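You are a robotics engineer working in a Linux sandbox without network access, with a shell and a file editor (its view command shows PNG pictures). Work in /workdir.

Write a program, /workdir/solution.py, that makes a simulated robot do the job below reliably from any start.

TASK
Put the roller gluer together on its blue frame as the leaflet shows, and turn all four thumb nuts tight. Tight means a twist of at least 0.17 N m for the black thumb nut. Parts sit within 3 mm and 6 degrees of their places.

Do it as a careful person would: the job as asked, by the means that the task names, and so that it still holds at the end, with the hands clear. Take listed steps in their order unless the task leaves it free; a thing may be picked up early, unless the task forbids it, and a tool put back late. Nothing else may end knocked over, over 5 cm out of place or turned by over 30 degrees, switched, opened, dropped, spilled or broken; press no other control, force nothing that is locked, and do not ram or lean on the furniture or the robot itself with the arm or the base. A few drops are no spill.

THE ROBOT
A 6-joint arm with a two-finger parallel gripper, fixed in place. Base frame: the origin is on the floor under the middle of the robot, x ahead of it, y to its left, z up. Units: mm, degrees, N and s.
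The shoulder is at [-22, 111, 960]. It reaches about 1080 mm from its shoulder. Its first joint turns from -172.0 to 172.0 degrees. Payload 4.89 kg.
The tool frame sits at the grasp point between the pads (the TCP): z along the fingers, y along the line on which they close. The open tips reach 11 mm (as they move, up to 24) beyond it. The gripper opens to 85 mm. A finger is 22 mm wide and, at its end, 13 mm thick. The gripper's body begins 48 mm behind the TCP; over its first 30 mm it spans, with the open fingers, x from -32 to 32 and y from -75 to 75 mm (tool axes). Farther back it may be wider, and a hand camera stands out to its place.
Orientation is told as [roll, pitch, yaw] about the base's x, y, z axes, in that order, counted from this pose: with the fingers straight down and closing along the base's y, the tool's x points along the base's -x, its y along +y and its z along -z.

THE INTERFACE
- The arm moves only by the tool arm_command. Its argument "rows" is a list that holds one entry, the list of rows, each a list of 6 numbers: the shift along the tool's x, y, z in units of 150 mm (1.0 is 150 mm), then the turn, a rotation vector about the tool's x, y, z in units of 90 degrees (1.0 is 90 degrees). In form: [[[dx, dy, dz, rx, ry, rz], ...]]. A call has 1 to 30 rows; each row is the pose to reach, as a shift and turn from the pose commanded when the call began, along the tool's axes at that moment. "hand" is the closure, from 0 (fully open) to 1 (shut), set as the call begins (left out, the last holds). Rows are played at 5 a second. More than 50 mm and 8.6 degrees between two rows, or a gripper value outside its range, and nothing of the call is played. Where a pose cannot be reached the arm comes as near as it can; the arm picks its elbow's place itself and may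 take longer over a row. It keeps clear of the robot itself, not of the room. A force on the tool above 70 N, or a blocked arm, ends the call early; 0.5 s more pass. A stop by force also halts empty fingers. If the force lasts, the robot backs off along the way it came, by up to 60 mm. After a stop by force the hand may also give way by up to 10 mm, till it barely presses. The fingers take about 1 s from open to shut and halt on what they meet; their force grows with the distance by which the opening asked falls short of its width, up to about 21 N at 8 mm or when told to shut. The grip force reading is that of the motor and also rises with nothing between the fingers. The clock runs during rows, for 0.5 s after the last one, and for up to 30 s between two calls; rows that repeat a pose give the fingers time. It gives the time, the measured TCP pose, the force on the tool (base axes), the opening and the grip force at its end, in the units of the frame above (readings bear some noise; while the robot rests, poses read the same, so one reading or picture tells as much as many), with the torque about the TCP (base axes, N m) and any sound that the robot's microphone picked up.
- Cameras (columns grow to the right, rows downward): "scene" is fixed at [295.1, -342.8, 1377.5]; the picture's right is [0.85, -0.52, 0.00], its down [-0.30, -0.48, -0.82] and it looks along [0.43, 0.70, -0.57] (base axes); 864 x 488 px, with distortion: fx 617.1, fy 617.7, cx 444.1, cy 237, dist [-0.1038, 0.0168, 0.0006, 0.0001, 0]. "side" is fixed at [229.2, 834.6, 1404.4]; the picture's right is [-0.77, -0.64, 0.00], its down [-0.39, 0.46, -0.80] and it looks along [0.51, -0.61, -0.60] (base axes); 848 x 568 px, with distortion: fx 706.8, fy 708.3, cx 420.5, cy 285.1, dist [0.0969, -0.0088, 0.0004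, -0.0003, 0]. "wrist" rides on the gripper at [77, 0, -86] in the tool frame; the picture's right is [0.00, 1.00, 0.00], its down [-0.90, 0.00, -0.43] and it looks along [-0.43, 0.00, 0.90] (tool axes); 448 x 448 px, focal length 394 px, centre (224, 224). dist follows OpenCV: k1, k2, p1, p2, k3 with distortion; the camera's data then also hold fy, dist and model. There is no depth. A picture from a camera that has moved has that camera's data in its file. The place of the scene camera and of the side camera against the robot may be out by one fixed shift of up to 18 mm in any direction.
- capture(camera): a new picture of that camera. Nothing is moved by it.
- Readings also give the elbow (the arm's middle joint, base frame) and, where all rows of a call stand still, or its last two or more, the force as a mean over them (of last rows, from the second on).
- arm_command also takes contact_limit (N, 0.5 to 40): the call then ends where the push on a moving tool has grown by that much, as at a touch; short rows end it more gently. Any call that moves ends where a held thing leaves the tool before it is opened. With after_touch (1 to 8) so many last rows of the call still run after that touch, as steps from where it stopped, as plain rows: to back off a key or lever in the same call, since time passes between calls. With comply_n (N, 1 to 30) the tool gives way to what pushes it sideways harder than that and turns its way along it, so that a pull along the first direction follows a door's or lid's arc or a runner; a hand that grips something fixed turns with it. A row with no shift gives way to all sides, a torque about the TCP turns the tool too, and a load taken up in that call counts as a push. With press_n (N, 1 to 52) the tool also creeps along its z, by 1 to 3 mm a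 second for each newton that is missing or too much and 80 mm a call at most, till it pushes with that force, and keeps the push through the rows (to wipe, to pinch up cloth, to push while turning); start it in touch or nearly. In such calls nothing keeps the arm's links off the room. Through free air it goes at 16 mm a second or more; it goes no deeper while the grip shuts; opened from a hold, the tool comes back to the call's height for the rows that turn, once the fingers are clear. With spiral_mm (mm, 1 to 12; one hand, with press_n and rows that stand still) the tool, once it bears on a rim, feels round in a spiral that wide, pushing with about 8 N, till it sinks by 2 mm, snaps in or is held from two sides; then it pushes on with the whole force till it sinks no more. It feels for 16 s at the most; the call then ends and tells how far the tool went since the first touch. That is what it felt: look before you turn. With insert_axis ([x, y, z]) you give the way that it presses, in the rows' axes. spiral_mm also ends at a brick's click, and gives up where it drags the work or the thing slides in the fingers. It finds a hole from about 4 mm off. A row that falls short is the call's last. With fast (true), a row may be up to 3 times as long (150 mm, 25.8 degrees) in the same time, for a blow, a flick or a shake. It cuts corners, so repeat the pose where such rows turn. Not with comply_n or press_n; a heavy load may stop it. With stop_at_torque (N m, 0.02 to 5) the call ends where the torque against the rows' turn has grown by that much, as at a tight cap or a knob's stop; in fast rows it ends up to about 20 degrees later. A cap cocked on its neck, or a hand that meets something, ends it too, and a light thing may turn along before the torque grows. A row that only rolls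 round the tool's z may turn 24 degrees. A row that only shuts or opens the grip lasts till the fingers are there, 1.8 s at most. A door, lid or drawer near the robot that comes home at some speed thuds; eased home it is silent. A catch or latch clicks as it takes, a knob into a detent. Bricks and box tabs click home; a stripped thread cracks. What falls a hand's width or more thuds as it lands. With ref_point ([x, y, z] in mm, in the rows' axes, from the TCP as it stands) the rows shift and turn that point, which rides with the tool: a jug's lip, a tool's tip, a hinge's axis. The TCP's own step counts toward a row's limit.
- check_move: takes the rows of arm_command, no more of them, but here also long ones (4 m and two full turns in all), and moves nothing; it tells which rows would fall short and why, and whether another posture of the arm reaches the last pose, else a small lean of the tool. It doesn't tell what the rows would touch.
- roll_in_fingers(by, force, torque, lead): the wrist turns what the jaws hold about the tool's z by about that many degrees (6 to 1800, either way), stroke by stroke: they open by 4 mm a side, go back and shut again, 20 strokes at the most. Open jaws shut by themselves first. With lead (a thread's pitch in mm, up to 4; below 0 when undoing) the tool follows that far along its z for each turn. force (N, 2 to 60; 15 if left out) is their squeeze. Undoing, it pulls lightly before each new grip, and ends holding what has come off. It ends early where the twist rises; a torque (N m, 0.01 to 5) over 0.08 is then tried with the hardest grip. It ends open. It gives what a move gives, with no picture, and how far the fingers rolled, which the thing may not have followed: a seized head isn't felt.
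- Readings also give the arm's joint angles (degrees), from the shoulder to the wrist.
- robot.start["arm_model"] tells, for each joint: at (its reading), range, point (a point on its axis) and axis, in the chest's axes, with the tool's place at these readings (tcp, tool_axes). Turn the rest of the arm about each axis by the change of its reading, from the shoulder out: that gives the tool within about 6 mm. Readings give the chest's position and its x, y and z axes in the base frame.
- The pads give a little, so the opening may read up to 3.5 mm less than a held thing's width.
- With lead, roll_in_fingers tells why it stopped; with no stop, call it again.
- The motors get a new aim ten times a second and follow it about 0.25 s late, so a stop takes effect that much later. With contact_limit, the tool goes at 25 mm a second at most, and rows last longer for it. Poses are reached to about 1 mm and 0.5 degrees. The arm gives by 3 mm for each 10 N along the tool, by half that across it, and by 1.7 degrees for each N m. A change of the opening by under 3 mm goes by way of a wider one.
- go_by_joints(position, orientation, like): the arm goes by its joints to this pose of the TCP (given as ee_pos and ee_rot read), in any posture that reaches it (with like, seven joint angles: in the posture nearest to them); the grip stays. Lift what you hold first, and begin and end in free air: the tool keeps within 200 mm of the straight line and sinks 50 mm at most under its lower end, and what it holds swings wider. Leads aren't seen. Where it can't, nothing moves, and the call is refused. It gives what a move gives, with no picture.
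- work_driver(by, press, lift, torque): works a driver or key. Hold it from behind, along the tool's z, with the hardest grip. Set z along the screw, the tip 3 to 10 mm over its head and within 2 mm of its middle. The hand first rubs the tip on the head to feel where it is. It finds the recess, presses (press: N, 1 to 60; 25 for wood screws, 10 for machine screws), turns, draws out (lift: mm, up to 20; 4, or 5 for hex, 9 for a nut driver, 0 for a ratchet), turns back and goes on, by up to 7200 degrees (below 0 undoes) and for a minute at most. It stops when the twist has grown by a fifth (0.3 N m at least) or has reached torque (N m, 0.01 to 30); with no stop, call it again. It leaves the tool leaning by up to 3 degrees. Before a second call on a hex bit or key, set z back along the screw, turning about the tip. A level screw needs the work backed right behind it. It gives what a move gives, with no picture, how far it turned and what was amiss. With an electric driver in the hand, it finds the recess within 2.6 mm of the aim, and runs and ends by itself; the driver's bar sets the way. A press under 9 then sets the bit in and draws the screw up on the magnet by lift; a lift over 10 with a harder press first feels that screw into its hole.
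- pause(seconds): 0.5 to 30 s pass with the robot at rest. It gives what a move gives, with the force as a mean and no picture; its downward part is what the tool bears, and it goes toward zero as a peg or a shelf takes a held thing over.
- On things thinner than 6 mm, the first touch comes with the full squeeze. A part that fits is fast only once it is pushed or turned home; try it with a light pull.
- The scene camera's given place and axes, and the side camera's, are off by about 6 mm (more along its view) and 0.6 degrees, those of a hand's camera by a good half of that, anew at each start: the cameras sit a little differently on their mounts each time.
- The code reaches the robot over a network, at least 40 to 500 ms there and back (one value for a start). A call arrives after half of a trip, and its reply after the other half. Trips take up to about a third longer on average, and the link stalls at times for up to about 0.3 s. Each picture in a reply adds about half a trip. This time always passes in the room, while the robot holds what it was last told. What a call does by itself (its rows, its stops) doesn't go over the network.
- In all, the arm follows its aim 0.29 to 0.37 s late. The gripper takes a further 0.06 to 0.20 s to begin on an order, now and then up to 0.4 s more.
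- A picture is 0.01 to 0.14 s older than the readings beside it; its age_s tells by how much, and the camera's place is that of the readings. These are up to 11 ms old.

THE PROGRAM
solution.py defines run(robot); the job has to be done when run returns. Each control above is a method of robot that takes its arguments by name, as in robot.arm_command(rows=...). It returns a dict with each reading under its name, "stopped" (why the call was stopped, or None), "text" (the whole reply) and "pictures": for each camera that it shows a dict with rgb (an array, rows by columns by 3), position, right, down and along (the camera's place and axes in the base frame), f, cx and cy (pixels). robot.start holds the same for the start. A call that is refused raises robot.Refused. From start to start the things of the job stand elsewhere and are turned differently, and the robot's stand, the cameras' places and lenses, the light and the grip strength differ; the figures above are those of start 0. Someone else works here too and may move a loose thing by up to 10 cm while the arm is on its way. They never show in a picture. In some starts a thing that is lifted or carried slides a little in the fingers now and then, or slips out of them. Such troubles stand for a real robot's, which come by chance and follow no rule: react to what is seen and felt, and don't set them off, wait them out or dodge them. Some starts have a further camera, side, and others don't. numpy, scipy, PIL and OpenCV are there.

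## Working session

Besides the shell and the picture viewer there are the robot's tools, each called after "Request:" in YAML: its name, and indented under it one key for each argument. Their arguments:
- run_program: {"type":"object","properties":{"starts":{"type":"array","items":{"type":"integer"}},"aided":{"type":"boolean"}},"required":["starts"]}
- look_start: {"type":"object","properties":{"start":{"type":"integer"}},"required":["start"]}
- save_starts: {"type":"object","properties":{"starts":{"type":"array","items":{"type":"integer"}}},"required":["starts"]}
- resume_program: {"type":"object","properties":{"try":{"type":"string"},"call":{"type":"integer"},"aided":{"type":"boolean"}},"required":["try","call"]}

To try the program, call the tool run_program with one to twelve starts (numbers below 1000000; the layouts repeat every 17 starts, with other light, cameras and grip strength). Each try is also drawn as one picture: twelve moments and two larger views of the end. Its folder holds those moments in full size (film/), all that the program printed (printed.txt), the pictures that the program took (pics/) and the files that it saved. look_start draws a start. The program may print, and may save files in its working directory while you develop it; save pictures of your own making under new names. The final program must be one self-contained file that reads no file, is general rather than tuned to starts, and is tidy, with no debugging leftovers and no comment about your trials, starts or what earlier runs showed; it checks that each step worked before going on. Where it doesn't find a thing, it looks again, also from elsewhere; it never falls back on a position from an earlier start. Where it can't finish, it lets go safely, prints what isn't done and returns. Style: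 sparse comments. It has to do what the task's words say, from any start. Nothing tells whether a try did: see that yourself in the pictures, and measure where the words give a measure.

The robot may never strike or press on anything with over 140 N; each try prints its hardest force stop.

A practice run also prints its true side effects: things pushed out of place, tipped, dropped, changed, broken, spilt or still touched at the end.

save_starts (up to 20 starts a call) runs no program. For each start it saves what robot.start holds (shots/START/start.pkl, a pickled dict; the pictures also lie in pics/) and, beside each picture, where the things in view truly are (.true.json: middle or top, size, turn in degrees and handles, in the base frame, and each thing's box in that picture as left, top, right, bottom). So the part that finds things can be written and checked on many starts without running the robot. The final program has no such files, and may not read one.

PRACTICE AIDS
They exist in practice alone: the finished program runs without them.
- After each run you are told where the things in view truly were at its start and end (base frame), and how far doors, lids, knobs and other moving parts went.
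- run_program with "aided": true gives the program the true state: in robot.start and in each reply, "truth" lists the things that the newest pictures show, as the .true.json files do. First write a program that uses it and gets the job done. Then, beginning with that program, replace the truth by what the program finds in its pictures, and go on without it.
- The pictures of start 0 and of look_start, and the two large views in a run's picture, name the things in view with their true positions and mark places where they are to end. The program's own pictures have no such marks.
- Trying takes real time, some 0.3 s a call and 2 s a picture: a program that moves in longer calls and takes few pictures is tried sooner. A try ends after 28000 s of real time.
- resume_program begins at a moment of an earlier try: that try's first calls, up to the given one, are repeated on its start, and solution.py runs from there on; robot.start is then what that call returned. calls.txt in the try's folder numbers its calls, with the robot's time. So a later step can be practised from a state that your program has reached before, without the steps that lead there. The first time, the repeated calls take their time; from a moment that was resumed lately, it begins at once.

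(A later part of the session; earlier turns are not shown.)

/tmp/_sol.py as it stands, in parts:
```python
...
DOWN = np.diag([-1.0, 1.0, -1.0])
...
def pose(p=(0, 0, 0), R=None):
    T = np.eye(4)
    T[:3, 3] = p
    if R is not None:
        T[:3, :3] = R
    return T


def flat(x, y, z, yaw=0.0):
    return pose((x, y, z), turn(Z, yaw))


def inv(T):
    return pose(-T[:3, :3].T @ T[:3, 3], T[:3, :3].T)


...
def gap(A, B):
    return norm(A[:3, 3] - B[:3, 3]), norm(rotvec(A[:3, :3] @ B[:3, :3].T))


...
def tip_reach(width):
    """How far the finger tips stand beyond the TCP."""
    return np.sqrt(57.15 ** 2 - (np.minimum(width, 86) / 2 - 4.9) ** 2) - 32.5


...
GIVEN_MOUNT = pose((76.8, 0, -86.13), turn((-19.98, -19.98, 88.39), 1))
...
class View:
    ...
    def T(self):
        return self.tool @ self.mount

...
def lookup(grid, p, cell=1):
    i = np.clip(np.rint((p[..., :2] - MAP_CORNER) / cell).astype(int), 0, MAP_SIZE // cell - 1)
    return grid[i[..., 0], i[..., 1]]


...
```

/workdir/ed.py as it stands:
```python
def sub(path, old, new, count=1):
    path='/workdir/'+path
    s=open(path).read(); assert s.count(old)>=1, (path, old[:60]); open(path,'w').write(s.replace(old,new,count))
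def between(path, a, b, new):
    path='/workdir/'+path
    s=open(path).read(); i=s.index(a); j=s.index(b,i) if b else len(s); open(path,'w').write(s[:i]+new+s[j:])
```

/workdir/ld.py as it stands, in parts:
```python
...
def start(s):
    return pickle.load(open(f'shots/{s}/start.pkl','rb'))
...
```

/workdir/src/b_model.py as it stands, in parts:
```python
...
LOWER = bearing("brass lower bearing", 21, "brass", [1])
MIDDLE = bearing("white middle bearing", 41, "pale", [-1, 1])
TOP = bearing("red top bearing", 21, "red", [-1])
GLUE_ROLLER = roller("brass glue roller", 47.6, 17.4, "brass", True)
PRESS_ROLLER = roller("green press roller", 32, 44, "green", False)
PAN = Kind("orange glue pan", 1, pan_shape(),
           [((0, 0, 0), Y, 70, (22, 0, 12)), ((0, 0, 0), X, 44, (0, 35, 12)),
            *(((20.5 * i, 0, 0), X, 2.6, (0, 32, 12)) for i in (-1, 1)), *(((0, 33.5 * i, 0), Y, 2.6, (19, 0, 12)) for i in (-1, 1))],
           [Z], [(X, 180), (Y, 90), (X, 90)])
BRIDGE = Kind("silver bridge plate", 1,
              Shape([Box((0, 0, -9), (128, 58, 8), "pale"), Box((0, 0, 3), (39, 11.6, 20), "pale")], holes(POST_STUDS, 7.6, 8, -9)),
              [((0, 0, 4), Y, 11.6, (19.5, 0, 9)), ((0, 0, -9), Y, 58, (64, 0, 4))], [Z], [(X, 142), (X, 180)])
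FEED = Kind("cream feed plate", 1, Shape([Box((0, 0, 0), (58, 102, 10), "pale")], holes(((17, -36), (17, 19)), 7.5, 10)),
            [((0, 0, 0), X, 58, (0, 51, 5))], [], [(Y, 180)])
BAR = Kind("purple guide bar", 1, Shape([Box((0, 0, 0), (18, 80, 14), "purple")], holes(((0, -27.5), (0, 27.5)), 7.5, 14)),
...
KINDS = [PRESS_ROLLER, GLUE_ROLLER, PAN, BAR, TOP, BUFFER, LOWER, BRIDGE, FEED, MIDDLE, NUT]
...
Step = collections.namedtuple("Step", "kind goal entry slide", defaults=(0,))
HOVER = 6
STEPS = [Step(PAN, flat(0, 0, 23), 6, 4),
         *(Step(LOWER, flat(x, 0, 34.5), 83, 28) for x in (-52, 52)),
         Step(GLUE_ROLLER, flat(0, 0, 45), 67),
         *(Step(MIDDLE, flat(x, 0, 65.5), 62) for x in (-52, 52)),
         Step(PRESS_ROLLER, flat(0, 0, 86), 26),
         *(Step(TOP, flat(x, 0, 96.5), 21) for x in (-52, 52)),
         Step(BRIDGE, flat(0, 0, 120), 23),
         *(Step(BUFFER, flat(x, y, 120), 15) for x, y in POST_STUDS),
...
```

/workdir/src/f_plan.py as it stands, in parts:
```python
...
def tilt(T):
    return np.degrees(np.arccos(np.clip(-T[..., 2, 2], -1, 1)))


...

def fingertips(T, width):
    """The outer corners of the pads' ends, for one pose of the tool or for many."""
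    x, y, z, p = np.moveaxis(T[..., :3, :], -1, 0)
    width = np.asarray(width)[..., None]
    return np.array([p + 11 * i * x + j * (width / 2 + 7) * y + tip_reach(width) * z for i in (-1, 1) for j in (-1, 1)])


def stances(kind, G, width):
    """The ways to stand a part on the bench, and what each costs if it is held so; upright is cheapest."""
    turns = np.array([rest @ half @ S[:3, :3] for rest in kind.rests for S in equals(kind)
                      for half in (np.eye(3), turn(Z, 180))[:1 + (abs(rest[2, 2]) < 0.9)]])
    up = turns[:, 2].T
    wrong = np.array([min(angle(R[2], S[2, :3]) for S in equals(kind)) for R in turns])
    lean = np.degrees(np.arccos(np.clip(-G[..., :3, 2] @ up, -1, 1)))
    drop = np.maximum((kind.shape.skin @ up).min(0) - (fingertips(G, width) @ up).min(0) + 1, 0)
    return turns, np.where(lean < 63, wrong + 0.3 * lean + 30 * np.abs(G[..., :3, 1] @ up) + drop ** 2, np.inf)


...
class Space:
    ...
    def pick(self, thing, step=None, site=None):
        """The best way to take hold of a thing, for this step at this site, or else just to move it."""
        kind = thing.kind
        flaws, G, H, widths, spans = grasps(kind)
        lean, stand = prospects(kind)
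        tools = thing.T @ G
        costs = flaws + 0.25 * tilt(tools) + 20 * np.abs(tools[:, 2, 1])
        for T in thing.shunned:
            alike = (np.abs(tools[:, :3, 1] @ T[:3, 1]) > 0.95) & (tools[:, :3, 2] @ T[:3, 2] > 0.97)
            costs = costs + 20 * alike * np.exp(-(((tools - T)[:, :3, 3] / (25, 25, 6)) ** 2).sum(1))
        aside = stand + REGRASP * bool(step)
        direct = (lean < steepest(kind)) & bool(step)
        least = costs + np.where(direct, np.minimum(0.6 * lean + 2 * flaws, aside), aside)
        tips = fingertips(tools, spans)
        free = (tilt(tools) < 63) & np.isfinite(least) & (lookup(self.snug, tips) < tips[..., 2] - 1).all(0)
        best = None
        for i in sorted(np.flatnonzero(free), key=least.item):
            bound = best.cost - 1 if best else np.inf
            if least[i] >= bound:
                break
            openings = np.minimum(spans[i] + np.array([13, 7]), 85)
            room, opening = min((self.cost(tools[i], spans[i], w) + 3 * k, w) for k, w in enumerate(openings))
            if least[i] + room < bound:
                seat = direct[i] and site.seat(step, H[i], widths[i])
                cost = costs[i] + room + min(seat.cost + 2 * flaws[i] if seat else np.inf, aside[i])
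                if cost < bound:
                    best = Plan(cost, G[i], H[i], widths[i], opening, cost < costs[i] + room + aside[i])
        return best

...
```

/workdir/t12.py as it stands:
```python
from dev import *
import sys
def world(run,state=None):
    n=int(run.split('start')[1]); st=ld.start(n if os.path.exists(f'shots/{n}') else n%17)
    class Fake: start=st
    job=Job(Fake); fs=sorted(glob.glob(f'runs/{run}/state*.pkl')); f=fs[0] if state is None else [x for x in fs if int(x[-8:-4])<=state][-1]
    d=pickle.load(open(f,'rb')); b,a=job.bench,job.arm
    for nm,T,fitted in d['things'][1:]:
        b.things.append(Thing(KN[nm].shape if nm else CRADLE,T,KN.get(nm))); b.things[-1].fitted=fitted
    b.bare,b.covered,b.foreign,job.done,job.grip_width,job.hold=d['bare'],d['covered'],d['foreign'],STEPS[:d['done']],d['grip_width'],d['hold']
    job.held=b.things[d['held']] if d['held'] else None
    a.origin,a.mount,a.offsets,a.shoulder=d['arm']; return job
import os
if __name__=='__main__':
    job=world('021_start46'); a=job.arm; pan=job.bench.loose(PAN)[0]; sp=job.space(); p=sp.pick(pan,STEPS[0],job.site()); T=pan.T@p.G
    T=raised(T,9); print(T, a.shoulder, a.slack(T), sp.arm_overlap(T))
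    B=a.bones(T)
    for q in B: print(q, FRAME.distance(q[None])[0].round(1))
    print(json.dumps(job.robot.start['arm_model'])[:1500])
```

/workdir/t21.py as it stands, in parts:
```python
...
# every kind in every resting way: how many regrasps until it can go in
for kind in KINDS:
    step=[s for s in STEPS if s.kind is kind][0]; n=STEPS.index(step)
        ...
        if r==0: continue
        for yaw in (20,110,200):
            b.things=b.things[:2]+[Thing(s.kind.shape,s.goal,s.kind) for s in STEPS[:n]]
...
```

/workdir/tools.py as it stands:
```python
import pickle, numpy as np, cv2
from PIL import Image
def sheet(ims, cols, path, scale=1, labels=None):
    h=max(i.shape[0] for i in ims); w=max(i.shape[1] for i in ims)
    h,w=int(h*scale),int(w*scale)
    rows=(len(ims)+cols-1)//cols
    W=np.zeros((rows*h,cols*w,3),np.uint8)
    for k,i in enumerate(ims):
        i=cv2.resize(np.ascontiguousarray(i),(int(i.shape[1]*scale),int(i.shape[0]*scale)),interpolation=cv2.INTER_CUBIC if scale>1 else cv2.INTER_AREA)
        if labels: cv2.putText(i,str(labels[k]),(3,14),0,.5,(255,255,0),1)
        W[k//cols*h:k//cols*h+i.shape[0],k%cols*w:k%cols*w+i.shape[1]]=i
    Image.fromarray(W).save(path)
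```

```bash
cd /workdir && cat src/d_vision.py; cat build.py; awk 'length>120{c++} END{print c" lines over 120"}' solution.py
```

```text
# ---------------------------------------------------------------- seeing

GIVEN_MOUNT = pose((76.8, 0, -86.13), turn((-19.98, -19.98, 88.39), 1))
BENCH_GREEN = np.array([100.0, 121.0, 96.0])
# Each paint's weight, its mean redness, yellowness and brightness, and the lower triangle of its scatter.
PALETTE = [
    ("bench", 11.27, (-5.5, 3.8, 59.3), (0.5, 0.0, 0.5, -0.2, 0.0, 0.8)),
    ("bench", 0.73, (-5.0, 3.7, 55.2), (1.1, 0.1, 0.8, 0.0, -0.1, 1.7)),
    ("blue", 0.98, (-5.2, -7.9, 52.9), (2.3, 2.0, 1.7, -0.3, -0.1, 2.4)),
    ("blue", 3.02, (-4.4, -7.3, 58.4), (2.4, 2.7, 1.5, 1.1, 0.3, 2.6)),
    ("wood", 2.32, (10.8, 15.5, 60.7), (1.7, 1.1, 1.4, -0.4, 0.1, 2.0)),
    ("wood", 0.68, (9.6, 15.6, 54.3), (3.1, 2.2, 1.5, 0.7, 0.1, 2.0)),
    ("pale", 0.02, (-1.5, 3.3, 56.2), (2.0, 0.1, 1.7, 0.5, 0.0, 1.7)),
    ("pale", 0.72, (1.1, 3.9, 60.0), (1.6, 1.3, 1.6, 0.2, -0.2, 2.7)),
    ("pale", 0.47, (1.3, 4.0, 64.9), (1.4, 1.2, 1.9, -0.1, 0.2, 1.5)),
    ("pale", 0.28, (-0.8, -0.2, 65.9), (1.5, 1.3, 1.9, 0.6, 0.0, 1.3)),
    ("black", 0.2, (1.0, 2.9, 48.7), (2.0, 1.4, 2.0, 0.1, 0.5, 2.0)),
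    ("black", 0.8, (1.6, 2.6, 55.2), (1.2, 0.5, 1.2, 1.0, 0.4, 3.0)),
    ("brass", 0.6, (10.8, 27.5, 58.0), (2.5, 2.0, 2.1, -1.2, 0.3, 2.7)),
    ("brass", 0.24, (4.5, 21.6, 52.5), (3.0, 1.1, 4.3, 0.8, -0.3, 1.8)),
    ("brass", 0.16, (0.7, 8.7, 64.5), (2.6, 5.8, 5.0, -0.7, -0.3, 1.7)),
    ("yellow", 0.28, (8.9, 32.0, 57.3), (2.3, 1.5, 2.9, -1.0, 1.1, 2.5)),
    ("yellow", 0.72, (4.9, 27.1, 63.4), (3.1, 3.7, 2.8, -0.5, 0.0, 1.1)),
    ("orange", 1.0, (22.7, 24.6, 58.0), (5.1, 5.3, 3.0, -0.9, 0.1, 3.4)),
    ("red", 1.0, (33.7, 19.3, 57.3), (6.7, 3.4, 1.1, -0.3, -1.1, 3.7)),
    ("green", 1.0, (-18.5, 10.6, 57.0), (2.6, -0.7, 1.1, 0.2, 0.1, 2.3)),
    ("purple", 1.0, (10.4, -10.0, 59.9), (1.8, -1.3, 1.5, -0.1, 1.0, 2.4)),
]
PAINTS = list(dict.fromkeys(paint for paint, *_ in PALETTE))


def sample(image, uv, how=cv2.INTER_LINEAR):
    flat_uv = uv.reshape(len(uv), -1, 2).astype(np.float32)
    found = cv2.remap(image, flat_uv[..., 0], flat_uv[..., 1], how, borderMode=cv2.BORDER_REPLICATE)
    return found.reshape(uv.shape[:-1] + image.shape[2:])


def balanced(rgb):
    """The picture with its colours scaled so that the bench, where it does not shine, has its usual green."""
    for _ in range(3):
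        pixels = rgb[::3, ::3].reshape(-1, 3)
        r, g, b = np.log(pixels + 2).T
        greenish = (g - r > 0.04) & (g - b > 0.02) & (g - r < 0.45)
        if greenish.sum() > 100:
            rgb = rgb * (BENCH_GREEN / np.median(pixels[greenish & (g - r >= np.median((g - r)[greenish]))], 0))
    return rgb.astype(np.float32)


def features(rgb):
    r, g, b = np.moveaxis(np.clip(rgb, 0, 255), -1, 0)
    total = r + g + b + 60
    return np.array([100 * (r - g) / total, 100 * ((r + g) / 2 - b) / total, 10 * np.log(total)])


def sheen(colour):
    """How the bench's colour strays from the usual one across the picture, as a smooth surface."""
    small = colour[:, 4::8, 4::8] - features(BENCH_GREEN)[:, None, None]
    v, u = np.meshgrid(*(np.linspace(-1, 1, n) for n in small.shape[1:]), indexing="ij")
    terms = np.array([(u ** i * v ** j).ravel() for i in range(5) for j in range(5 - i)]).T
    stray = small.reshape(3, -1).T
    fit = np.zeros_like(stray)
    for scale in (1.5, 1.2, 1.0, 0.8, 0.8):
        weight = np.exp(-(((stray - fit) / (scale, 0.8 * scale, 1.5 * scale)) ** 2).sum(1) / 2)[:, None]
        fit = terms @ np.linalg.solve(terms.T @ (weight * terms) + 3 * np.eye(terms.shape[1]), terms.T @ (weight * stray))
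    fit = np.clip(fit, (-2, -2, -3), (3.6, 2, 3)).T.reshape(small.shape).astype(np.float32)
    return np.array([cv2.resize(plane, colour.shape[:0:-1]) for plane in fit])


class View:
    """A picture and its camera. A hand camera's view follows later changes to its mount."""

    def __init__(self, picture, origin, mount=None, width=85.0):
        self.f = np.array([picture["f"], picture.get("fy", picture["f"])])
        self.centre = np.array([picture["cx"], picture["cy"]]) - 0.5
        rgb = picture["rgb"]
        if "dist" in picture:
            K = np.array([[self.f[0], 0, self.centre[0]], [0, self.f[1], self.centre[1]], [0, 0, 1]])
            rgb = cv2.undistort(rgb, K, np.array(picture["dist"], float))
        self.rgb = balanced(cv2.GaussianBlur(rgb.astype(np.float32), (0, 0), 0.6))
        self.size = np.array(rgb.shape[1::-1])
        axes = np.column_stack([picture[k] for k in ("right", "down", "along")])
        self.tool = origin @ pose(picture["position"], Rotation.from_matrix(axes).as_matrix()) @ inv(GIVEN_MOUNT)
        self.mount = GIVEN_MOUNT if mount is None else mount
        self.fingers = None if mount is None else hand_shape(round(width), False)

    @property
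    def T(self):
        return self.tool @ self.mount

    @property
    def eye(self):
        return self.T[:3, 3]

    def likeness(self):
        """For each paint and pixel, from 0 to 1, how well the paint could explain the pixel."""
        colour = features(self.rgb)
        colour, matt = colour.reshape(3, -1), (colour - sheen(colour)).reshape(3, -1)
        density = np.zeros((len(PAINTS), colour.shape[1]), np.float32)
        for paint, weight, mean, lower in PALETTE:
            L = np.zeros((3, 3), np.float32)
            L[np.tril_indices(3)] = lower
            z = np.linalg.inv(L) @ ((matt if paint == "bench" else colour) - np.float32(mean)[:, None])
            density[PAINTS.index(paint)] += weight * (1 + (z * z).sum(0) / 6) ** -4.5 / L.diagonal().prod()
        return (density / (0.8 * density + 0.2 * density.sum(0) + 1e-6)).reshape(-1, *self.rgb.shape[:2])

    def project(self, p):
        q = apply(inv(self.T), p)
        return q[..., :2] / np.maximum(q[..., 2:], 1) * self.f + self.centre

    def rays(self, uv):
        d = np.concatenate([(uv - self.centre) / self.f, np.ones_like(uv[..., :1])], -1) @ self.T[:3, :3].T
        return d / np.linalg.norm(d, axis=-1, keepdims=True)

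    def at_height(self, uv, z):
        d = self.rays(np.asarray(uv, float))
        return self.eye + d * (z - self.eye[2]) / np.minimum(d[..., 2:], -0.05)

    def shows(self, p, others=(), border=3):
        uv = self.project(p)
        shown = ((uv > border) & (uv < self.size - 1 - border)).all(1)
        if not shown.any():
            return shown
        eye, middle = self.eye, p[shown].mean(0)
        way, spread = unit(middle - eye), np.linalg.norm(p[shown] - middle, axis=1).max()
        for thing in [Thing(self.fingers, self.tool), *others] if self.fingers else others:
            to = thing.T[:3, 3] - eye
            if to @ to - (to @ way) ** 2 < (thing.shape.radius + spread) ** 2 and shown.any():
                shown[shown] = ~thing.hides(eye, p[shown])
        return shown

    def nearest_edges(self, uv, n, reach):
        """For each pixel, the way along n to the likeliest edge within reach, and that edge's contrast."""
        step = 0.25 if reach < 3 else 0.5
        half = round(0.75 / step + 0.1)
        s = np.arange(-reach - 1, reach + 1.01, step)
        line, along = uv[:, None] + s[:, None] * n[:, None], (n[:, ::-1] * [1, -1])[:, None]
        profile = sum(sample(self.rgb, line + k * along, cv2.INTER_CUBIC) for k in (-1, 0, 1)) / 3
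        g, s = np.linalg.norm(profile[:, 2 * half:] - profile[:, :-2 * half], axis=2), s[half:-half]
        a, b, c = g[:, :-2], g[:, 1:-1], g[:, 2:]
        peaks = b * (b >= a) * (b >= c)
        i, j = np.arange(len(g)), (np.minimum(peaks, 40) ** 0.5 * np.exp(-(s[1:-1] / reach) ** 2)).argmax(1)
        a, b, c = a[i, j], b[i, j], c[i, j]
        return s[j + 1] + step * np.clip(0.5 * (a - c) / np.minimum(a - 2 * b + c, -1e-6), -1, 1), peaks[i, j]


class Edges:
    """How far a shape's edges lie from those in a view, and how that changes with its pose and the camera's."""

    def __init__(self, view, shape, T, reach, others=()):
        p, t, _ = shape.seen_edges(apply(inv(T), view.eye))
        p, t = apply(T, p), t @ T[:3, :3].T
        uv = view.project(p)
        along = view.project(p + t) - uv
        length = np.linalg.norm(along, axis=1)
        keep = view.shows(p, others) & (length > 0.35 * view.f[0] / norm(T[:3, 3] - view.eye))
        p, uv, n = p[keep], uv[keep], (along[keep] / length[keep, None])[:, ::-1] * [1, -1]
        self.count = len(p)
        self.off, contrast = view.nearest_edges(uv, n, reach) if len(p) else np.zeros((2, 0))
        self.weight = np.clip(contrast / 30, 0, 1) ** 2 * (contrast > 7)
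        self.found = int(((contrast > 9) & (np.abs(self.off) < 1.2)).sum())
        q = apply(inv(view.T), p)
        g = np.column_stack([n, -(n * q[:, :2]).sum(1) / q[:, 2]]) * view.f[0] / q[:, 2:]
        outer = g @ view.T[:3, :3].T
        self.by_pose = np.column_stack([outer, np.radians(np.cross(p - T[:3, 3], outer))])
        self.by_camera = -np.column_stack([g, np.radians(np.cross(q, g))])


def solve(J, off, weight, scale, prior, drift):
    """A robust least-squares step; prior is the information that pulls the earlier drift back."""
    step = np.zeros(J.shape[1])
    for _ in range(5):
        w = weight / (1 + ((off - J @ step) / scale) ** 2)
        step = np.linalg.solve(J.T @ (J * w[:, None]) + prior, J.T @ (w * off) - prior @ drift)
    return step


def leeway(shift, swing, axes=np.eye(3)):
    """How far a pose may be out, along and about the given axes."""
    return np.kron(np.eye(2), axes) * np.r_[np.broadcast_to(shift, 3), np.broadcast_to(swing, 3)]


def refine(shape, T, views, spread, others=(), reaches=(4, 3, 2, 1.5)):
    """Fits a pose to edges; also returns how many edge points were found and how many looked for."""
    prior, drift = np.linalg.inv(spread @ spread.T + 1e-4 * np.eye(6)), np.zeros(6)
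    for reach in reaches:
        seen = [Edges(view, shape, T, reach, others) for view in views]
        J, off, weight = (np.concatenate([getattr(e, k) for e in seen]) for k in ("by_pose", "off", "weight"))
        step = solve(J, off, weight, max(0.4, reach / 4), prior, drift)
        T, drift = nudged(T, step), drift + step
    return T, sum(e.found for e in seen), sum(e.count for e in seen)


def calibrate(mount, F, views, reaches):
    """Corrects the camera's mount in place, from views of the frame; returns the frame's pose and the share of edges found."""
    prior = np.diag(np.array([9, 9, 9, 0.01, 0.01, 9, 5, 5, 5, 1, 1, 1]) ** -2.0)
    for reach in reaches:
        seen = [Edges(view, FRAME, F, reach) for view in views]
        J, K, off, weight = (np.concatenate([getattr(e, k) for e in seen]) for k in ("by_pose", "by_camera", "off", "weight"))
        step = solve(np.hstack([J, K]), off, weight, max(0.4, reach / 4), prior, np.zeros(12))
        F = nudged(F, step[:6])
        mount[:] = mount @ pose(step[6:9], turn(step[9:], 1))
    return F, sum(e.found for e in seen) / max(sum(e.count for e in seen), 1)


class Stencil:
    """The points of a shape that a view shows, with a halo round them, to score nearby poses by colour."""

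    def __init__(self, view, shape, T, others=(), cells=26):
        self.view = view
        uv = np.clip(view.project(apply(T, shape.corners)), -100, view.size + 100)
        pitch = max(1.0, math.sqrt(np.prod(np.ptp(uv, axis=0))) / cells)
        halo = max(4.5, 1.5 * pitch)
        axes = [np.arange(a - halo, b + halo, pitch) for a, b in zip(uv.min(0), uv.max(0))]
        o, d = apply(inv(T), view.eye), view.rays(np.stack(np.meshgrid(*axes), -1)) @ T[:3, :3]
        depth, solid = shape.cast(o, d)
        away, nearest = ndimage.distance_transform_edt(~np.isfinite(depth), return_indices=True)
        depth, solid = depth[tuple(nearest)], solid[tuple(nearest)]
        keep = ((away == 0) | (away * pitch >= 2) & (away * pitch <= halo)) & np.isfinite(depth)
        points, inside, solid = o + d[keep] * depth[keep, None], away[keep] == 0, solid[keep]
        shown = view.shows(apply(T, points), others, border=1)
        self.share = (shown & inside).sum() / max(inside.sum(), 1)
        self.points, self.inside = points[shown], inside[shown]
        self.paints = np.array([PAINTS.index(s.paint) for s in shape.solids])[solid[shown]]
        self.weights = np.where(self.inside, 1 / max(self.inside.sum(), 1), -1 / max((~self.inside).sum(), 1))

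    def values(self, poses, paints):
        view, M = self.view, (inv(self.view.T) @ poses).astype(np.float32)
        x, y, z = (M[:, :3, :3] @ self.points.T.astype(np.float32) + M[:, :3, 3:]).transpose(1, 0, 2)
        u, v = (np.clip((w / z * float(view.f[i]) + float(view.centre[i] + 0.5)).astype(int), 0, view.size[i] - 1)
                for i, w in enumerate((x, y)))
        return view.likeness.take((paints * view.size[1] + v) * view.size[0] + u)

    def score(self, poses):
        return self.values(poses, self.paints) @ self.weights

    def ground(self, T, others):
        """For each point of the halo, whether it shows the bench or a known thing."""
        halo = apply(T, self.points[~self.inside])
        known = ~self.view.shows(self.view.eye + 3 * (halo - self.view.eye), others, border=0)
        return known | (self.values(T[None], 0)[0, ~self.inside] > 0.3)


def scattered(T, d):
    poses = np.tile(T, (len(d), 1, 1))
    poses[:, :3, :3] = Rotation.from_rotvec(d[:, 3:], degrees=True).as_matrix() @ T[:3, :3]
    poses[:, :3, 3] += d[:, :3]
    return poses


def colour_score(stencils, poses):
    return sum(s.share * s.score(poses) for s in stencils) / max(sum(s.share for s in stencils), 0.3)


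def search(shape, T, views, spread, others=(), rounds=3):
    """Fits a pose by colour, from further off than edges allow."""
    rng = np.random.default_rng(0)
    for _ in range(rounds):
        stencils = [Stencil(view, shape, T, others) for view in views]
        mean, width = np.zeros(spread.shape[1]), 1.0
        for _ in range(3):
            d = mean + width * rng.normal(size=(90, len(mean)))
            d[0] = mean
            scores = colour_score(stencils, scattered(T, d @ spread.T))
            best = d[np.argsort(-scores)[:10]]
            mean, width = best.mean(0), best.std(0) + 0.15 * width
        T, spread = nudged(T, spread @ mean), 0.5 * spread
    return T, scores.max()


def scan(shape, view, poses, reach, others=()):
    """Slides each pose about by up to reach, and returns them with their scores, best first."""
    steps = np.linspace(-reach, reach, 9)
    d = np.array([(x, y, 0, 0, 0, 0) for x in steps for y in steps])
    found = []
    for T in poses:
        moved = scattered(T, d)
        scores = colour_score([Stencil(view, shape, T, others, cells=20)], moved)
        found.append((scores.max(), moved[scores.argmax()]))
    return sorted(found, key=lambda item: -item[0])


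def blobs(view, paint, radius, height):
    """Places at this height where the view shows a patch of the paint of about this radius, each with its contrast."""
    small = [cv2.resize(view.likeness[PAINTS.index(p)], None, fx=0.25, fy=0.25, interpolation=cv2.INTER_AREA)
             for p in (paint, "bench", "blue", "wood")]
    r = 0.25 * radius * view.f[0] / norm(view.at_height(view.centre, height) - view.eye)
    response = cv2.GaussianBlur(small[0], (0, 0), 0.6 * r) - cv2.GaussianBlur(small[0], (0, 0), 1.5 * r)
    response *= 0.2 + cv2.GaussianBlur(np.minimum(sum(small[1:]), 1), (0, 0), 1.5 * r)
    v, u = np.nonzero((response == ndimage.maximum_filter(response, 2 * round(r / 2) + 3)) & (response > 0.06))
    return list(zip(response[v, u], view.at_height(np.column_stack([u, v]) * 4 + 1.5, height)))
import glob,sys
def source(skip=()):
    return ''.join(open(f).read() for f in sorted(glob.glob('/workdir/src/*.py')) if not any(k in f for k in skip))
if __name__=='__main__':
    s=source()
    for f in sys.argv[1:]: s+='\n\n'+open(f).read()
    open('/workdir/solution.py','w').write(s); print(s.count('\n'),'lines')
47 lines over 120
```

```bash
cd /workdir && python - <<'EOF'
from ed import *
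between('src/b_model.py','STEPS = [Step(PAN','         Step(BRIDGE, flat',
'''STEPS = [Step(PAN, flat(0, 0, 23), 6, 4),
         *(Step(LOWER, flat(x, 0, 34.5), 81.5, 28) for x in (-52, 52)),
         Step(GLUE_ROLLER, flat(0, 0, 45), 66),
         *(Step(MIDDLE, flat(x, 0, 65.5), 60.5) for x in (-52, 52)),
         Step(PRESS_ROLLER, flat(0, 0, 86), 25),
         *(Step(TOP, flat(x, 0, 96.5), 19.5) for x in (-52, 52)),
''')
sub('src/b_model.py','[(X, 142), (X, 180)])','[(X, 142), (X, 180), (Y, 90)])')
sub('src/b_model.py','[], [(Y, 180)])','[], [(Y, 180), (X, 90)])')
sub('t21.py','for kind in KINDS:','for kind in (BRIDGE,FEED):')
EOF
python build.py; OMP_NUM_THREADS=1 timeout 560 python t21.py; grep -h "hang@\|spiral" /dev/null; python sm.py '02[126]*' | grep -o "[0-9]*:[^|]*hang[^|]*" | sed 's/#[0-9]*//g' | sort -n | cut -c1-100
```

```text
1788 lines
silver bridge plate 1 20 NONE 2
silver bridge plate 1 110 NONE 0
silver bridge plate 1 200 NONE 0
silver bridge plate 2 20 c171w58t60 >up0.0d0 c36w12t60 3
silver bridge plate 2 110 c169w58t60 >up0.0d0 c65w12t50 >up1.0d0 c1w12t0 4
silver bridge plate 2 200 c171w58t60 >up0.0d0 c36w12t60 2
silver bridge plate 3 20 c38w12t60 0
silver bridge plate 3 110 c65w12t50 >up1.0d0 c1w12t0 2
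silver bridge plate 3 200 c44w12t60 0
cream feed plate 1 20 c160w58t55 >up0.0d0 c47w58t60 3
cream feed plate 1 110 c163w58t55 >up0.0d0 c50w58t60 2
cream feed plate 1 200 c160w58t55 >up0.0d0 c68w58t30 >up0.0d0 c68w58t30 >up0.0d0 c68w58t30 >up0.0d0 c68w58t30 >up0.0d0 LOOP 16
cream feed plate 2 20 c69w58t60 >up1.0d0 c7w58t0 2
cream feed plate 2 110 c73w58t60 >up1.0d0 c42w58t0 >up1.0d0 c8w58t0 15
cream feed plate 2 200 c68w58t30 >up0.0d0 c68w58t30 >up0.0d0 c68w58t30 >up0.0d0 c68w58t30 >up0.0d0 c68w58t30 >up0.0d0 LOOP 17
1:slid(1,3d) lay_down spiral hang@5 
1:v v v v v v MISSING slid(1,3d) spiral lowerX slid(2,6d) REJECT REJECT REJECT REJECT hang@3 REJECT 
1:v v v v v v MISSING spiral hang@6 
2:hang@13 
2:hang@52 j 
2:v lose(bearing) found REJECT REJECT set_aside(bearing) lay_down hang@53 j j 
3:hang@80 j j j 
3:spiral hang@53 
4:hang@2 j 
4:hang@3 REJECT REJECT 
4:hang@5 
5:hang@16 j 
5:hang@27 
5:hang@59 j j j 
6:hang@59 
6:hang@59 
6:hang@59 j j j j j 
7:hang@5 
8:hang@18 j 
8:hang@18 j j j 
8:hang@18 j j j j j j j 
9:hang@18 
9:hang@18 j 
9:hang@2 j j j j j j j lowerX hang@2 j j j j j j j 
9:hang@5 j j j j j j j lowerX hang@5 j j j j j j j lowerX hang@9 
9:spiral hang@19 j j j j j j j j lowerX hang@8 j 
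11:hang@11 j 
11:spiral hang@15 
12:hang@11 
12:spiral hang@14 
15:regrasp lay_down hang@4 
16:spiral hang@19 
```

```bash
cd /workdir && grep -n '.\{121,\}' src/*.py | cut -c1-190; python - <<'EOF'
from dev import *
import glob
out=[]
for f in sorted(glob.glob('shots/*/start.pkl')):
    s=pickle.load(open(f,'rb')); p=s['pictures']['wrist']
    R=pose(s["ee_pos"], Rotation.from_euler("xyz", s["ee_rot"], degrees=True).as_matrix() @ DOWN)
    C=pose(p['position'],np.column_stack([p[k] for k in ('right','down','along')]))
    out.append([*gap(inv(R)@C,GIVEN_MOUNT),p['f'],p['rgb'].shape[0],'dist' in p])
out=np.array(out); print(len(out),out.max(0),out.min(0))
EOF
```

```text
src/a_geom.py:153:        rings = [(t, self.r) for t in along] + [(t, r) for t in along[[0, -1]] for r in np.arange(self.r - step, 0, -step)]
src/b_model.py:14:        solids += [Box((52 * i, 0, 14.3), (11.6, 30, 18.6), "blue"), Box((24.8 * i, 0, 10.8), (2.1, 38.3, 11.7), "blue"),
src/b_model.py:17:            solids += [Box((52 * i, 19.5 * j, 55.1), (10.8, 12.7, 100.3), "blue"), Cyl((67 * i, 36 * j, 11), 2, 6.8, 3, "pale")]
src/b_model.py:69:        solids += [Box((0, 0, -66), (40, 2 * max(y + 8, 38), 36)), Cyl((0, 0, -66), 2, 64, 36), Cyl((0, 0, -163), 2, 78, 158),
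src/b_model.py:97:    grips = [((0, 0, 0), Y, diameter, (length / 2, 0, 0)), ((0, 0, diameter / 4 + 4), X, length, (0, 8, diameter / 4 - 4.5))]
src/b_model.py:110:            *(((20.5 * i, 0, 0), X, 2.6, (0, 32, 12)) for i in (-1, 1)), *(((0, 33.5 * i, 0), Y, 2.6, (19, 0, 12)) for i in (-1, 1))],
src/b_model.py:113:              Shape([Box((0, 0, -9), (128, 58, 8), "pale"), Box((0, 0, 3), (39, 11.6, 20), "pale")], holes(POST_STUDS, 7.6, 8, -9)),
src/b_model.py:115:FEED = Kind("cream feed plate", 1, Shape([Box((0, 0, 0), (58, 102, 10), "pale")], holes(((17, -36), (17, 19)), 7.5, 10)),
src/b_model.py:117:BAR = Kind("purple guide bar", 1, Shape([Box((0, 0, 0), (18, 80, 14), "purple")], holes(((0, -27.5), (0, 27.5)), 7.5, 14)),
src/b_model.py:118:           [((0, 0, 0), X, 18, (0, 40, 7)), ((0, 0, 0), Z, 14, (9, 40, 0)), ((0, 0, 0), Y, 80, (9, 0, 7))], [Z, X, Y], [(Y, 90)])
src/b_model.py:119:BUFFER = Kind("yellow rubber buffer", 2, Shape([Cyl((0, 0, 0), 2, 18, 10, "yellow")], holes([(0, 0)], 7.1, 10), step=1.0),
src/b_model.py:122:           Shape([Cyl((0, 0, 2.35), 2, 22.8, 11.2, "black"), Cyl((0, 0, -5), 2, 13.5, 6, "black")], holes([(0, 0)], 6.1, 16), step=1.0),
src/b_model.py:127:# The leaflet's steps: the part, its place, how far above that it first meets the frame, and how far it may slide down by itself.
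src/b_model.py:154:            above = np.stack(np.meshgrid(np.arange(lo[0], hi[0]), np.arange(lo[1], hi[1]), [500], indexing="ij"), -1)[:, :, 0]
src/c_arm.py:24:        self.reading = pose(reply["ee_pos"], Rotation.from_euler("xyz", reply["ee_rot"], degrees=True).as_matrix() @ DOWN)
src/c_arm.py:135:        self.note(self.robot.arm_command(rows=[[[0.0] * 6] * 2], press_n=press, spiral_mm=radius, insert_axis=self.downward))
src/d_vision.py:66:        fit = terms @ np.linalg.solve(terms.T @ (weight * terms) + 3 * np.eye(terms.shape[1]), terms.T @ (weight * stray))
src/d_vision.py:197:    """Corrects the camera's mount in place, from views of the frame; returns the frame's pose and the share of edges found."""
src/d_vision.py:201:        J, K, off, weight = (np.concatenate([getattr(e, k) for e in seen]) for k in ("by_pose", "by_camera", "off", "weight"))
src/e_world.py:24:    return pose(T[:3, 3], np.column_stack([axis, y, np.cross(axis, y)] if kind.spin is X else [np.cross(y, axis), y, axis]))
src/e_world.py:42:    """Whether a thing could lie there: sunk into nothing, and borne by something; a roller may lie on a part not yet found."""
src/e_world.py:116:        """Coarse heights for what is not modelled: low clutter anywhere, and the leaflets that lean back behind the work."""
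src/e_world.py:156:        views = sorted(views, key=lambda v: norm(v.eye - T[:3, 3]) / (0.01 + v.shows(apply(T, shape.skin[::7]), others).mean() ** 2))[:3]
src/e_world.py:184:            if len(leads) < 12 and contrast > 0.25 * spots[0][0] and sum(norm(p - q) < 20 for _, q, _ in leads) < 2 and new(p, view):
src/e_world.py:194:                   for view in views for contrast, p in blobs(view, "wood", 60, 20) if contrast > 0.15 and norm(p) < 320]
src/f_plan.py:30:        for depth, aside in itertools.product((3, 5, 6.5, 8, 9.5, 11, 14, 18, 24), (0, -4, 4, -8, 8, -14, 14, -22, 22, -32, 32)):
src/f_plan.py:36:            cost = 0.4 * abs(aside) + 0.1 * abs(depth - 12) + 0.2 * max(11 - bite, 0) ** 2 + 0.4 * max(9 - breadth, 0) ** 2
src/f_plan.py:55:            yield Grasp(cost + 15 + abs(a), shifted(flat(0, 0, 0, a) @ shifted(H, -hub), hub), H, width, width + 0.6 * abs(a))
src/f_plan.py:67:            if kind.spin is None and np.ptp(touched, axis=0).max() > 9 and (degrees % 15 == 0 if width >= 6 else grasp.G[2, 2] < -0.8):
src/f_plan.py:101:    """For each grasp, the tool's least lean over the part's place, and the cost of standing the part on the bench instead."""
src/f_plan.py:133:        if not self.arm.reaches(T) or self.overlap(self.snug, T, hand) > self.give - 1.2 or self.arm_overlap(T) > 2 * self.give:
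src/f_plan.py:135:        tight = 4 * (self.overlap(self.easy, T, hand) > -1.2) + max(self.arm_overlap(T) + 15, 0) + max(30 - self.arm.slack(T), 0) / 4
src/f_plan.py:183:        """How a fingertip behind a cornered part, or else on it, can draw it into the open: the shut hand's pose, and the way."""
src/f_plan.py:198:                options += [(cost, pose(rear - tip - 3 * way - 2 * Z, R), way), (cost + 20, pose(rear - tip + 2.5 * way, R), way)]
src/g_job.py:73:        self.travel(raised(T, max(space.overlap(space.easy, T, hand_shape(85).skin) + 15, space.arm_overlap(T) + 15, 0)), 85)
src/g_job.py:93:                found += scan(FRAME, view, [flat(p[0], p[1], 0, yaw) @ flat(0, 25, 0) for yaw in range(0, 360, 15)], 24)[:1]
src/g_job.py:100:        places = [apply(T, (0, -30, 30)) for score, T in sorted(guesses, key=lambda guess: -guess[0])[:3] if score > 0.2]
src/g_job.py:101:        places += [arm.shoulder * (1, 1, 0) + turn(Z, bearing) @ (650, 0, 30) for bearing in (0, 25, -25, 50, -50, 75, -75)]
src/g_job.py:111:        """Looks at the frame from all sides, corrects the camera's mount, and makes the frame's axes the working axes."""
src/g_job.py:148:                if stencil.share > 0.7 and stencil.score(thing.T[None])[0] < 0.3 and not self.bench.follow(thing, [view]):
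src/g_job.py:298:        arm.play([arm.tool] * 3 + arm.line(arm.tool, shifted(arm.tool, DRAG * way), 2.5), press_n=3, insert_axis=arm.downward)
src/g_job.py:302:        """Moves away one of the neighbours that keep the hand from a part, unless it has to be drawn out of a corner."""
src/g_job.py:317:            points = np.vstack([points, apply(raised(seat.place, seat.above) @ plan.H, hand_shape(round(plan.width + RELEASE)).skin)])
src/g_job.py:338:        plans = [(space.pick(thing, step, site), thing) for thing in self.bench.loose(step.kind) if not self.bench.pinned(thing)]
src/g_job.py:451:        options = [arm.within_reach(shifted(arm.tool, 65 * Z + arm.tool[:3, :2] @ (x, y))) for x in (0, -30) for y in (0, 50, -50)]
src/g_job.py:453:        self.travel(min(options, key=lambda T: gap(T, arm.tool)[0] / 400 - arm.would_show(T, points, others)), max(arm.width, 60))
src/g_job.py:476:        """After an upset: notes the loss of the held part, and puts it down on bare bench if the fingers caught it askew."""
45 [  1.18   0.15 394.2  448.     0.  ] [  0.36   0.01 394.2  448.     0.  ]
```

```bash
cd /workdir && python - <<'EOF'
from ed import *
between('src/f_plan.py','def fingertips(T, width):','def stances(',
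'''def hand_corners(T, width):
    """The outer corners of the pads, the camera and the links, for one pose of the tool or for many."""
    x, y, z, p = np.moveaxis(T[..., :3, :], -1, 0)
    width = np.asarray(width)[..., None]
    corners = [(11 * i, j * (width / 2 + 7), tip_reach(width)) for i in (-1, 1) for j in (-1, 1)]
    corners += [(96, 0, -81), (-53, 0, -84), (0, 75, -62), (0, -75, -62)]
    return np.array([p + a * x + b * y + c * z for a, b, c in corners])


''')
sub('src/f_plan.py','(fingertips(G, width) @ up)','(hand_corners(G, width) @ up)')
sub('src/f_plan.py','''        tips = fingertips(tools, spans)
        free = (tilt(tools) < 63) & np.isfinite(least) & (lookup(self.snug, tips) < tips[..., 2] - 1).all(0)
''','''        corners = hand_corners(tools, spans)
        free = (tilt(tools) < 63) & np.isfinite(least) & (lookup(self.snug, corners) < corners[..., 2] - 1).all(0)
''')
sub('t21.py','for kind in (BRIDGE,FEED):','for kind in KINDS:')
EOF
python build.py; OMP_NUM_THREADS=1 timeout 560 python t21.py | cut -d' ' -f2-
```

```text
1790 lines
glue pan 1 20 c155w70t45 >up0.0d0 c64w70t55 >up1.0d0 c10w70t5 15
glue pan 1 110 c155w70t50 >up0.0d0 c65w70t45 >up1.0d0 c10w70t5 7
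glue pan 1 200 c156w70t45 >up0.0d0 c64w70t55 >up1.0d0 c10w70t5 11
glue pan 2 20 c67w70t40 >up1.0d0 c10w70t5 5
glue pan 2 110 c65w70t55 >up1.0d0 c10w70t5 4
glue pan 2 200 c68w70t40 >up1.0d0 c10w70t5 9
glue pan 3 20 c71w44t45 >up1.0d0 c10w70t5 6
glue pan 3 110 c71w44t45 >up1.0d0 c10w70t5 6
glue pan 3 200 c71w44t45 >up1.0d0 c14w70t5 6
guide bar 1 20 c87w80t40 >up1.0d0 c1w18t0 6
guide bar 1 110 c82w80t45 >up1.0d0 c5w18t0 1
guide bar 1 200 c87w80t40 >up-1.0d0 c1w18t0 2
top bearing 1 20 c41w19t60 3
top bearing 1 110 c41w19t60 0
top bearing 1 200 c65w19t45 >up1.0d0 c4w19t0 2
top bearing 2 20 c74w34t55 >up1.0d0 c9w19t0 3
top bearing 2 110 c71w34t40 >up1.0d0 c5w19t0 2
top bearing 2 200 c76w34t40 >up1.0d0 c5w19t0 2
top bearing 3 20 c155w19t45 >up0.0d-0 c65w19t45 >up1.0d0 c4w19t0 4
top bearing 3 110 c158w19t60 >up0.0d0 c42w19t60 3
top bearing 3 200 c155w19t45 >up0.0d-0 c39w19t60 2
rubber buffer 1 20 c114w18t55 >up1.0d4 c12w18t0 10
rubber buffer 1 110 c106w18t60 >up1.0d3 c12w18t0 4
rubber buffer 1 200 c114w18t55 >up-1.0d4 c12w18t0 4
lower bearing 1 20 c44w19t60 2
lower bearing 1 110 c45w19t60 0
lower bearing 1 200 c48w19t60 0
lower bearing 2 20 c74w34t55 >up1.0d0 c10w19t0 4
lower bearing 2 110 c72w34t55 >up1.0d0 c10w19t0 4
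lower bearing 2 200 c76w34t50 >up1.0d0 c10w19t0 4
lower bearing 3 20 c155w19t50 >up0.0d-0 c60w19t60 3
lower bearing 3 110 c158w19t60 >up0.0d0 c46w19t60 4
lower bearing 3 200 c155w19t50 >up0.0d0 c60w19t60 3
bridge plate 1 20 NONE 2
bridge plate 1 110 NONE 0
bridge plate 1 200 NONE 0
bridge plate 2 20 c171w58t60 >up0.0d0 c36w12t60 3
bridge plate 2 110 c169w58t60 >up0.0d0 c65w12t50 >up1.0d0 c1w12t0 5
bridge plate 2 200 c171w58t60 >up0.0d0 c36w12t60 3
bridge plate 3 20 c38w12t60 0
bridge plate 3 110 c65w12t50 >up1.0d0 c1w12t0 2
bridge plate 3 200 c44w12t60 0
feed plate 1 20 c160w58t55 >up0.0d0 c47w58t60 3
feed plate 1 110 c163w58t55 >up0.0d0 c50w58t60 2
feed plate 1 200 c160w58t55 >up0.0d0 c69w58t60 >up1.0d0 c9w58t0 8
feed plate 2 20 c69w58t60 >up1.0d0 c7w58t0 2
feed plate 2 110 c73w58t60 >up1.0d0 c42w58t0 >up1.0d0 c8w58t0 14
feed plate 2 200 c70w58t30 >up1.0d0 c7w58t0 2
middle bearing 1 20 c35w19t60 3
middle bearing 1 110 c37w19t60 0
middle bearing 1 200 c35w19t60 0
middle bearing 2 20 c74w34t60 >up1.0d0 c5w19t0 3
middle bearing 2 110 c71w34t45 >up-1.0d0 c1w19t0 3
middle bearing 2 200 c74w34t60 >up-1.0d0 c5w19t0 4
thumb nut 1 20 c168w24t60 >up0.0d0 c73w24t40 >up1.0d0 c1w24t0 11
thumb nut 1 110 c168w24t60 >up0.0d0 c73w24t40 >up1.0d0 c1w24t0 5
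thumb nut 1 200 c168w24t60 >up0.0d-0 c73w24t40 >up1.0d0 c1w24t0 5
thumb nut 2 20 c73w24t40 >up1.0d0 c0w24t0 3
thumb nut 2 110 c73w24t40 >up1.0d0 c0w24t0 3
thumb nut 2 200 c73w24t40 >up1.0d0 c1w24t0 3
```

```bash
cd /workdir && python - <<'EOF'
from ed import *
sub('src/b_model.py','((0, 0, -9), Y, 58, (64, 0, 4))], [Z], [(X, 142), (X, 180), (Y, 90)])','((0, 0, -9), Y, 58, (64, 0, 4)), ((0, 0, -9), Z, 8, (40, 29, 0))], [Z], [(X, 142), (X, 180), (X, 90), (Y, 90)])')
sub('t21.py','for kind in KINDS:','for kind in (BRIDGE,):')
sub('t21.py','(20,110,200)','(20,110,200,290)')
EOF
python build.py; OMP_NUM_THREADS=1 timeout 560 python t21.py | cut -d' ' -f2-
```

```text
1790 lines
bridge plate 1 20 c195w8t52 >up0.0d0 c142w8t0 >up0.0d0 c142w8t0 >up0.0d0 c142w8t0 >up0.0d0 c142w8t0 >up0.0d0 LOOP 19
bridge plate 1 110 c192w8t52 >up0.0d0 c142w8t0 >up0.0d0 c142w8t0 >up0.0d0 c142w8t0 >up0.0d0 c142w8t0 >up0.0d0 LOOP 13
bridge plate 1 200 c199w8t52 >up0.0d0 c142w8t0 >up0.0d0 c142w8t0 >up0.0d0 c142w8t0 >up0.0d0 c142w8t0 >up0.0d0 LOOP 13
bridge plate 1 290 c200w8t52 >up0.0d0 c142w8t0 >up0.0d0 c142w8t0 >up0.0d0 c142w8t0 >up0.0d0 c142w8t0 >up0.0d0 LOOP 13
bridge plate 2 20 c171w58t60 >up0.0d0 c36w12t60 3
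bridge plate 2 110 c169w58t60 >up0.0d0 c65w12t50 >up1.0d0 c1w12t0 5
bridge plate 2 200 c171w58t60 >up0.0d0 c36w12t60 3
bridge plate 2 290 c169w58t60 >up0.0d0 c65w12t50 >up1.0d0 c1w12t0 5
bridge plate 3 20 c147w8t0 >up0.0d0 c142w8t0 >up0.0d0 c142w8t0 >up0.0d0 c142w8t0 >up0.0d0 c142w8t0 >up0.0d0 LOOP 15
bridge plate 3 110 c142w8t0 >up0.0d0 c142w8t0 >up0.0d0 c142w8t0 >up0.0d0 c142w8t0 >up0.0d0 c142w8t0 >up0.0d0 LOOP 15
bridge plate 3 200 c146w8t0 >up0.0d0 c142w8t0 >up0.0d0 c142w8t0 >up0.0d0 c142w8t0 >up0.0d0 c142w8t0 >up0.0d0 LOOP 15
bridge plate 3 290 c142w8t0 >up0.0d0 c142w8t0 >up0.0d0 c142w8t0 >up0.0d0 c142w8t0 >up0.0d0 c142w8t0 >up0.0d0 LOOP 14
bridge plate 4 20 c38w12t60 0
bridge plate 4 110 c65w12t50 >up1.0d0 c1w12t0 2
bridge plate 4 200 c44w12t60 0
bridge plate 4 290 c36w12t60 0
```

```bash
cd /workdir && python - <<'EOF'
from ed import *
sub('src/b_model.py','[(X, 142), (X, 180), (X, 90), (Y, 90)])','[(X, 142), (X, 180), (Y, 90)])')
sub('src/b_model.py','Z, 8, (40, 29, 0))','Z, 8, (64, 29, 0))')
EOF
python build.py; OMP_NUM_THREADS=1 timeout 560 python t21.py | cut -d' ' -f2- | head -4
```

```text
1790 lines
bridge plate 1 20 c283w8t53 >up-0.8d0 c284w8t52 >up-0.8d0 c231w8t58 >up0.0d0 c34w12t60 16
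bridge plate 1 110 c283w8t53 >up-0.8d0 c231w8t58 >up0.0d0 c34w12t60 8
bridge plate 1 200 c287w8t52 >up-0.8d0 c235w8t58 >up0.0d0 c38w12t60 8
bridge plate 1 290 c290w8t52 >up-0.8d0 c282w8t53 >up-0.8d0 c282w8t53 >up-0.8d0 c282w8t53 >up-0.8d0 c282w8t53 >up-0.8d0 LOOP 22
```

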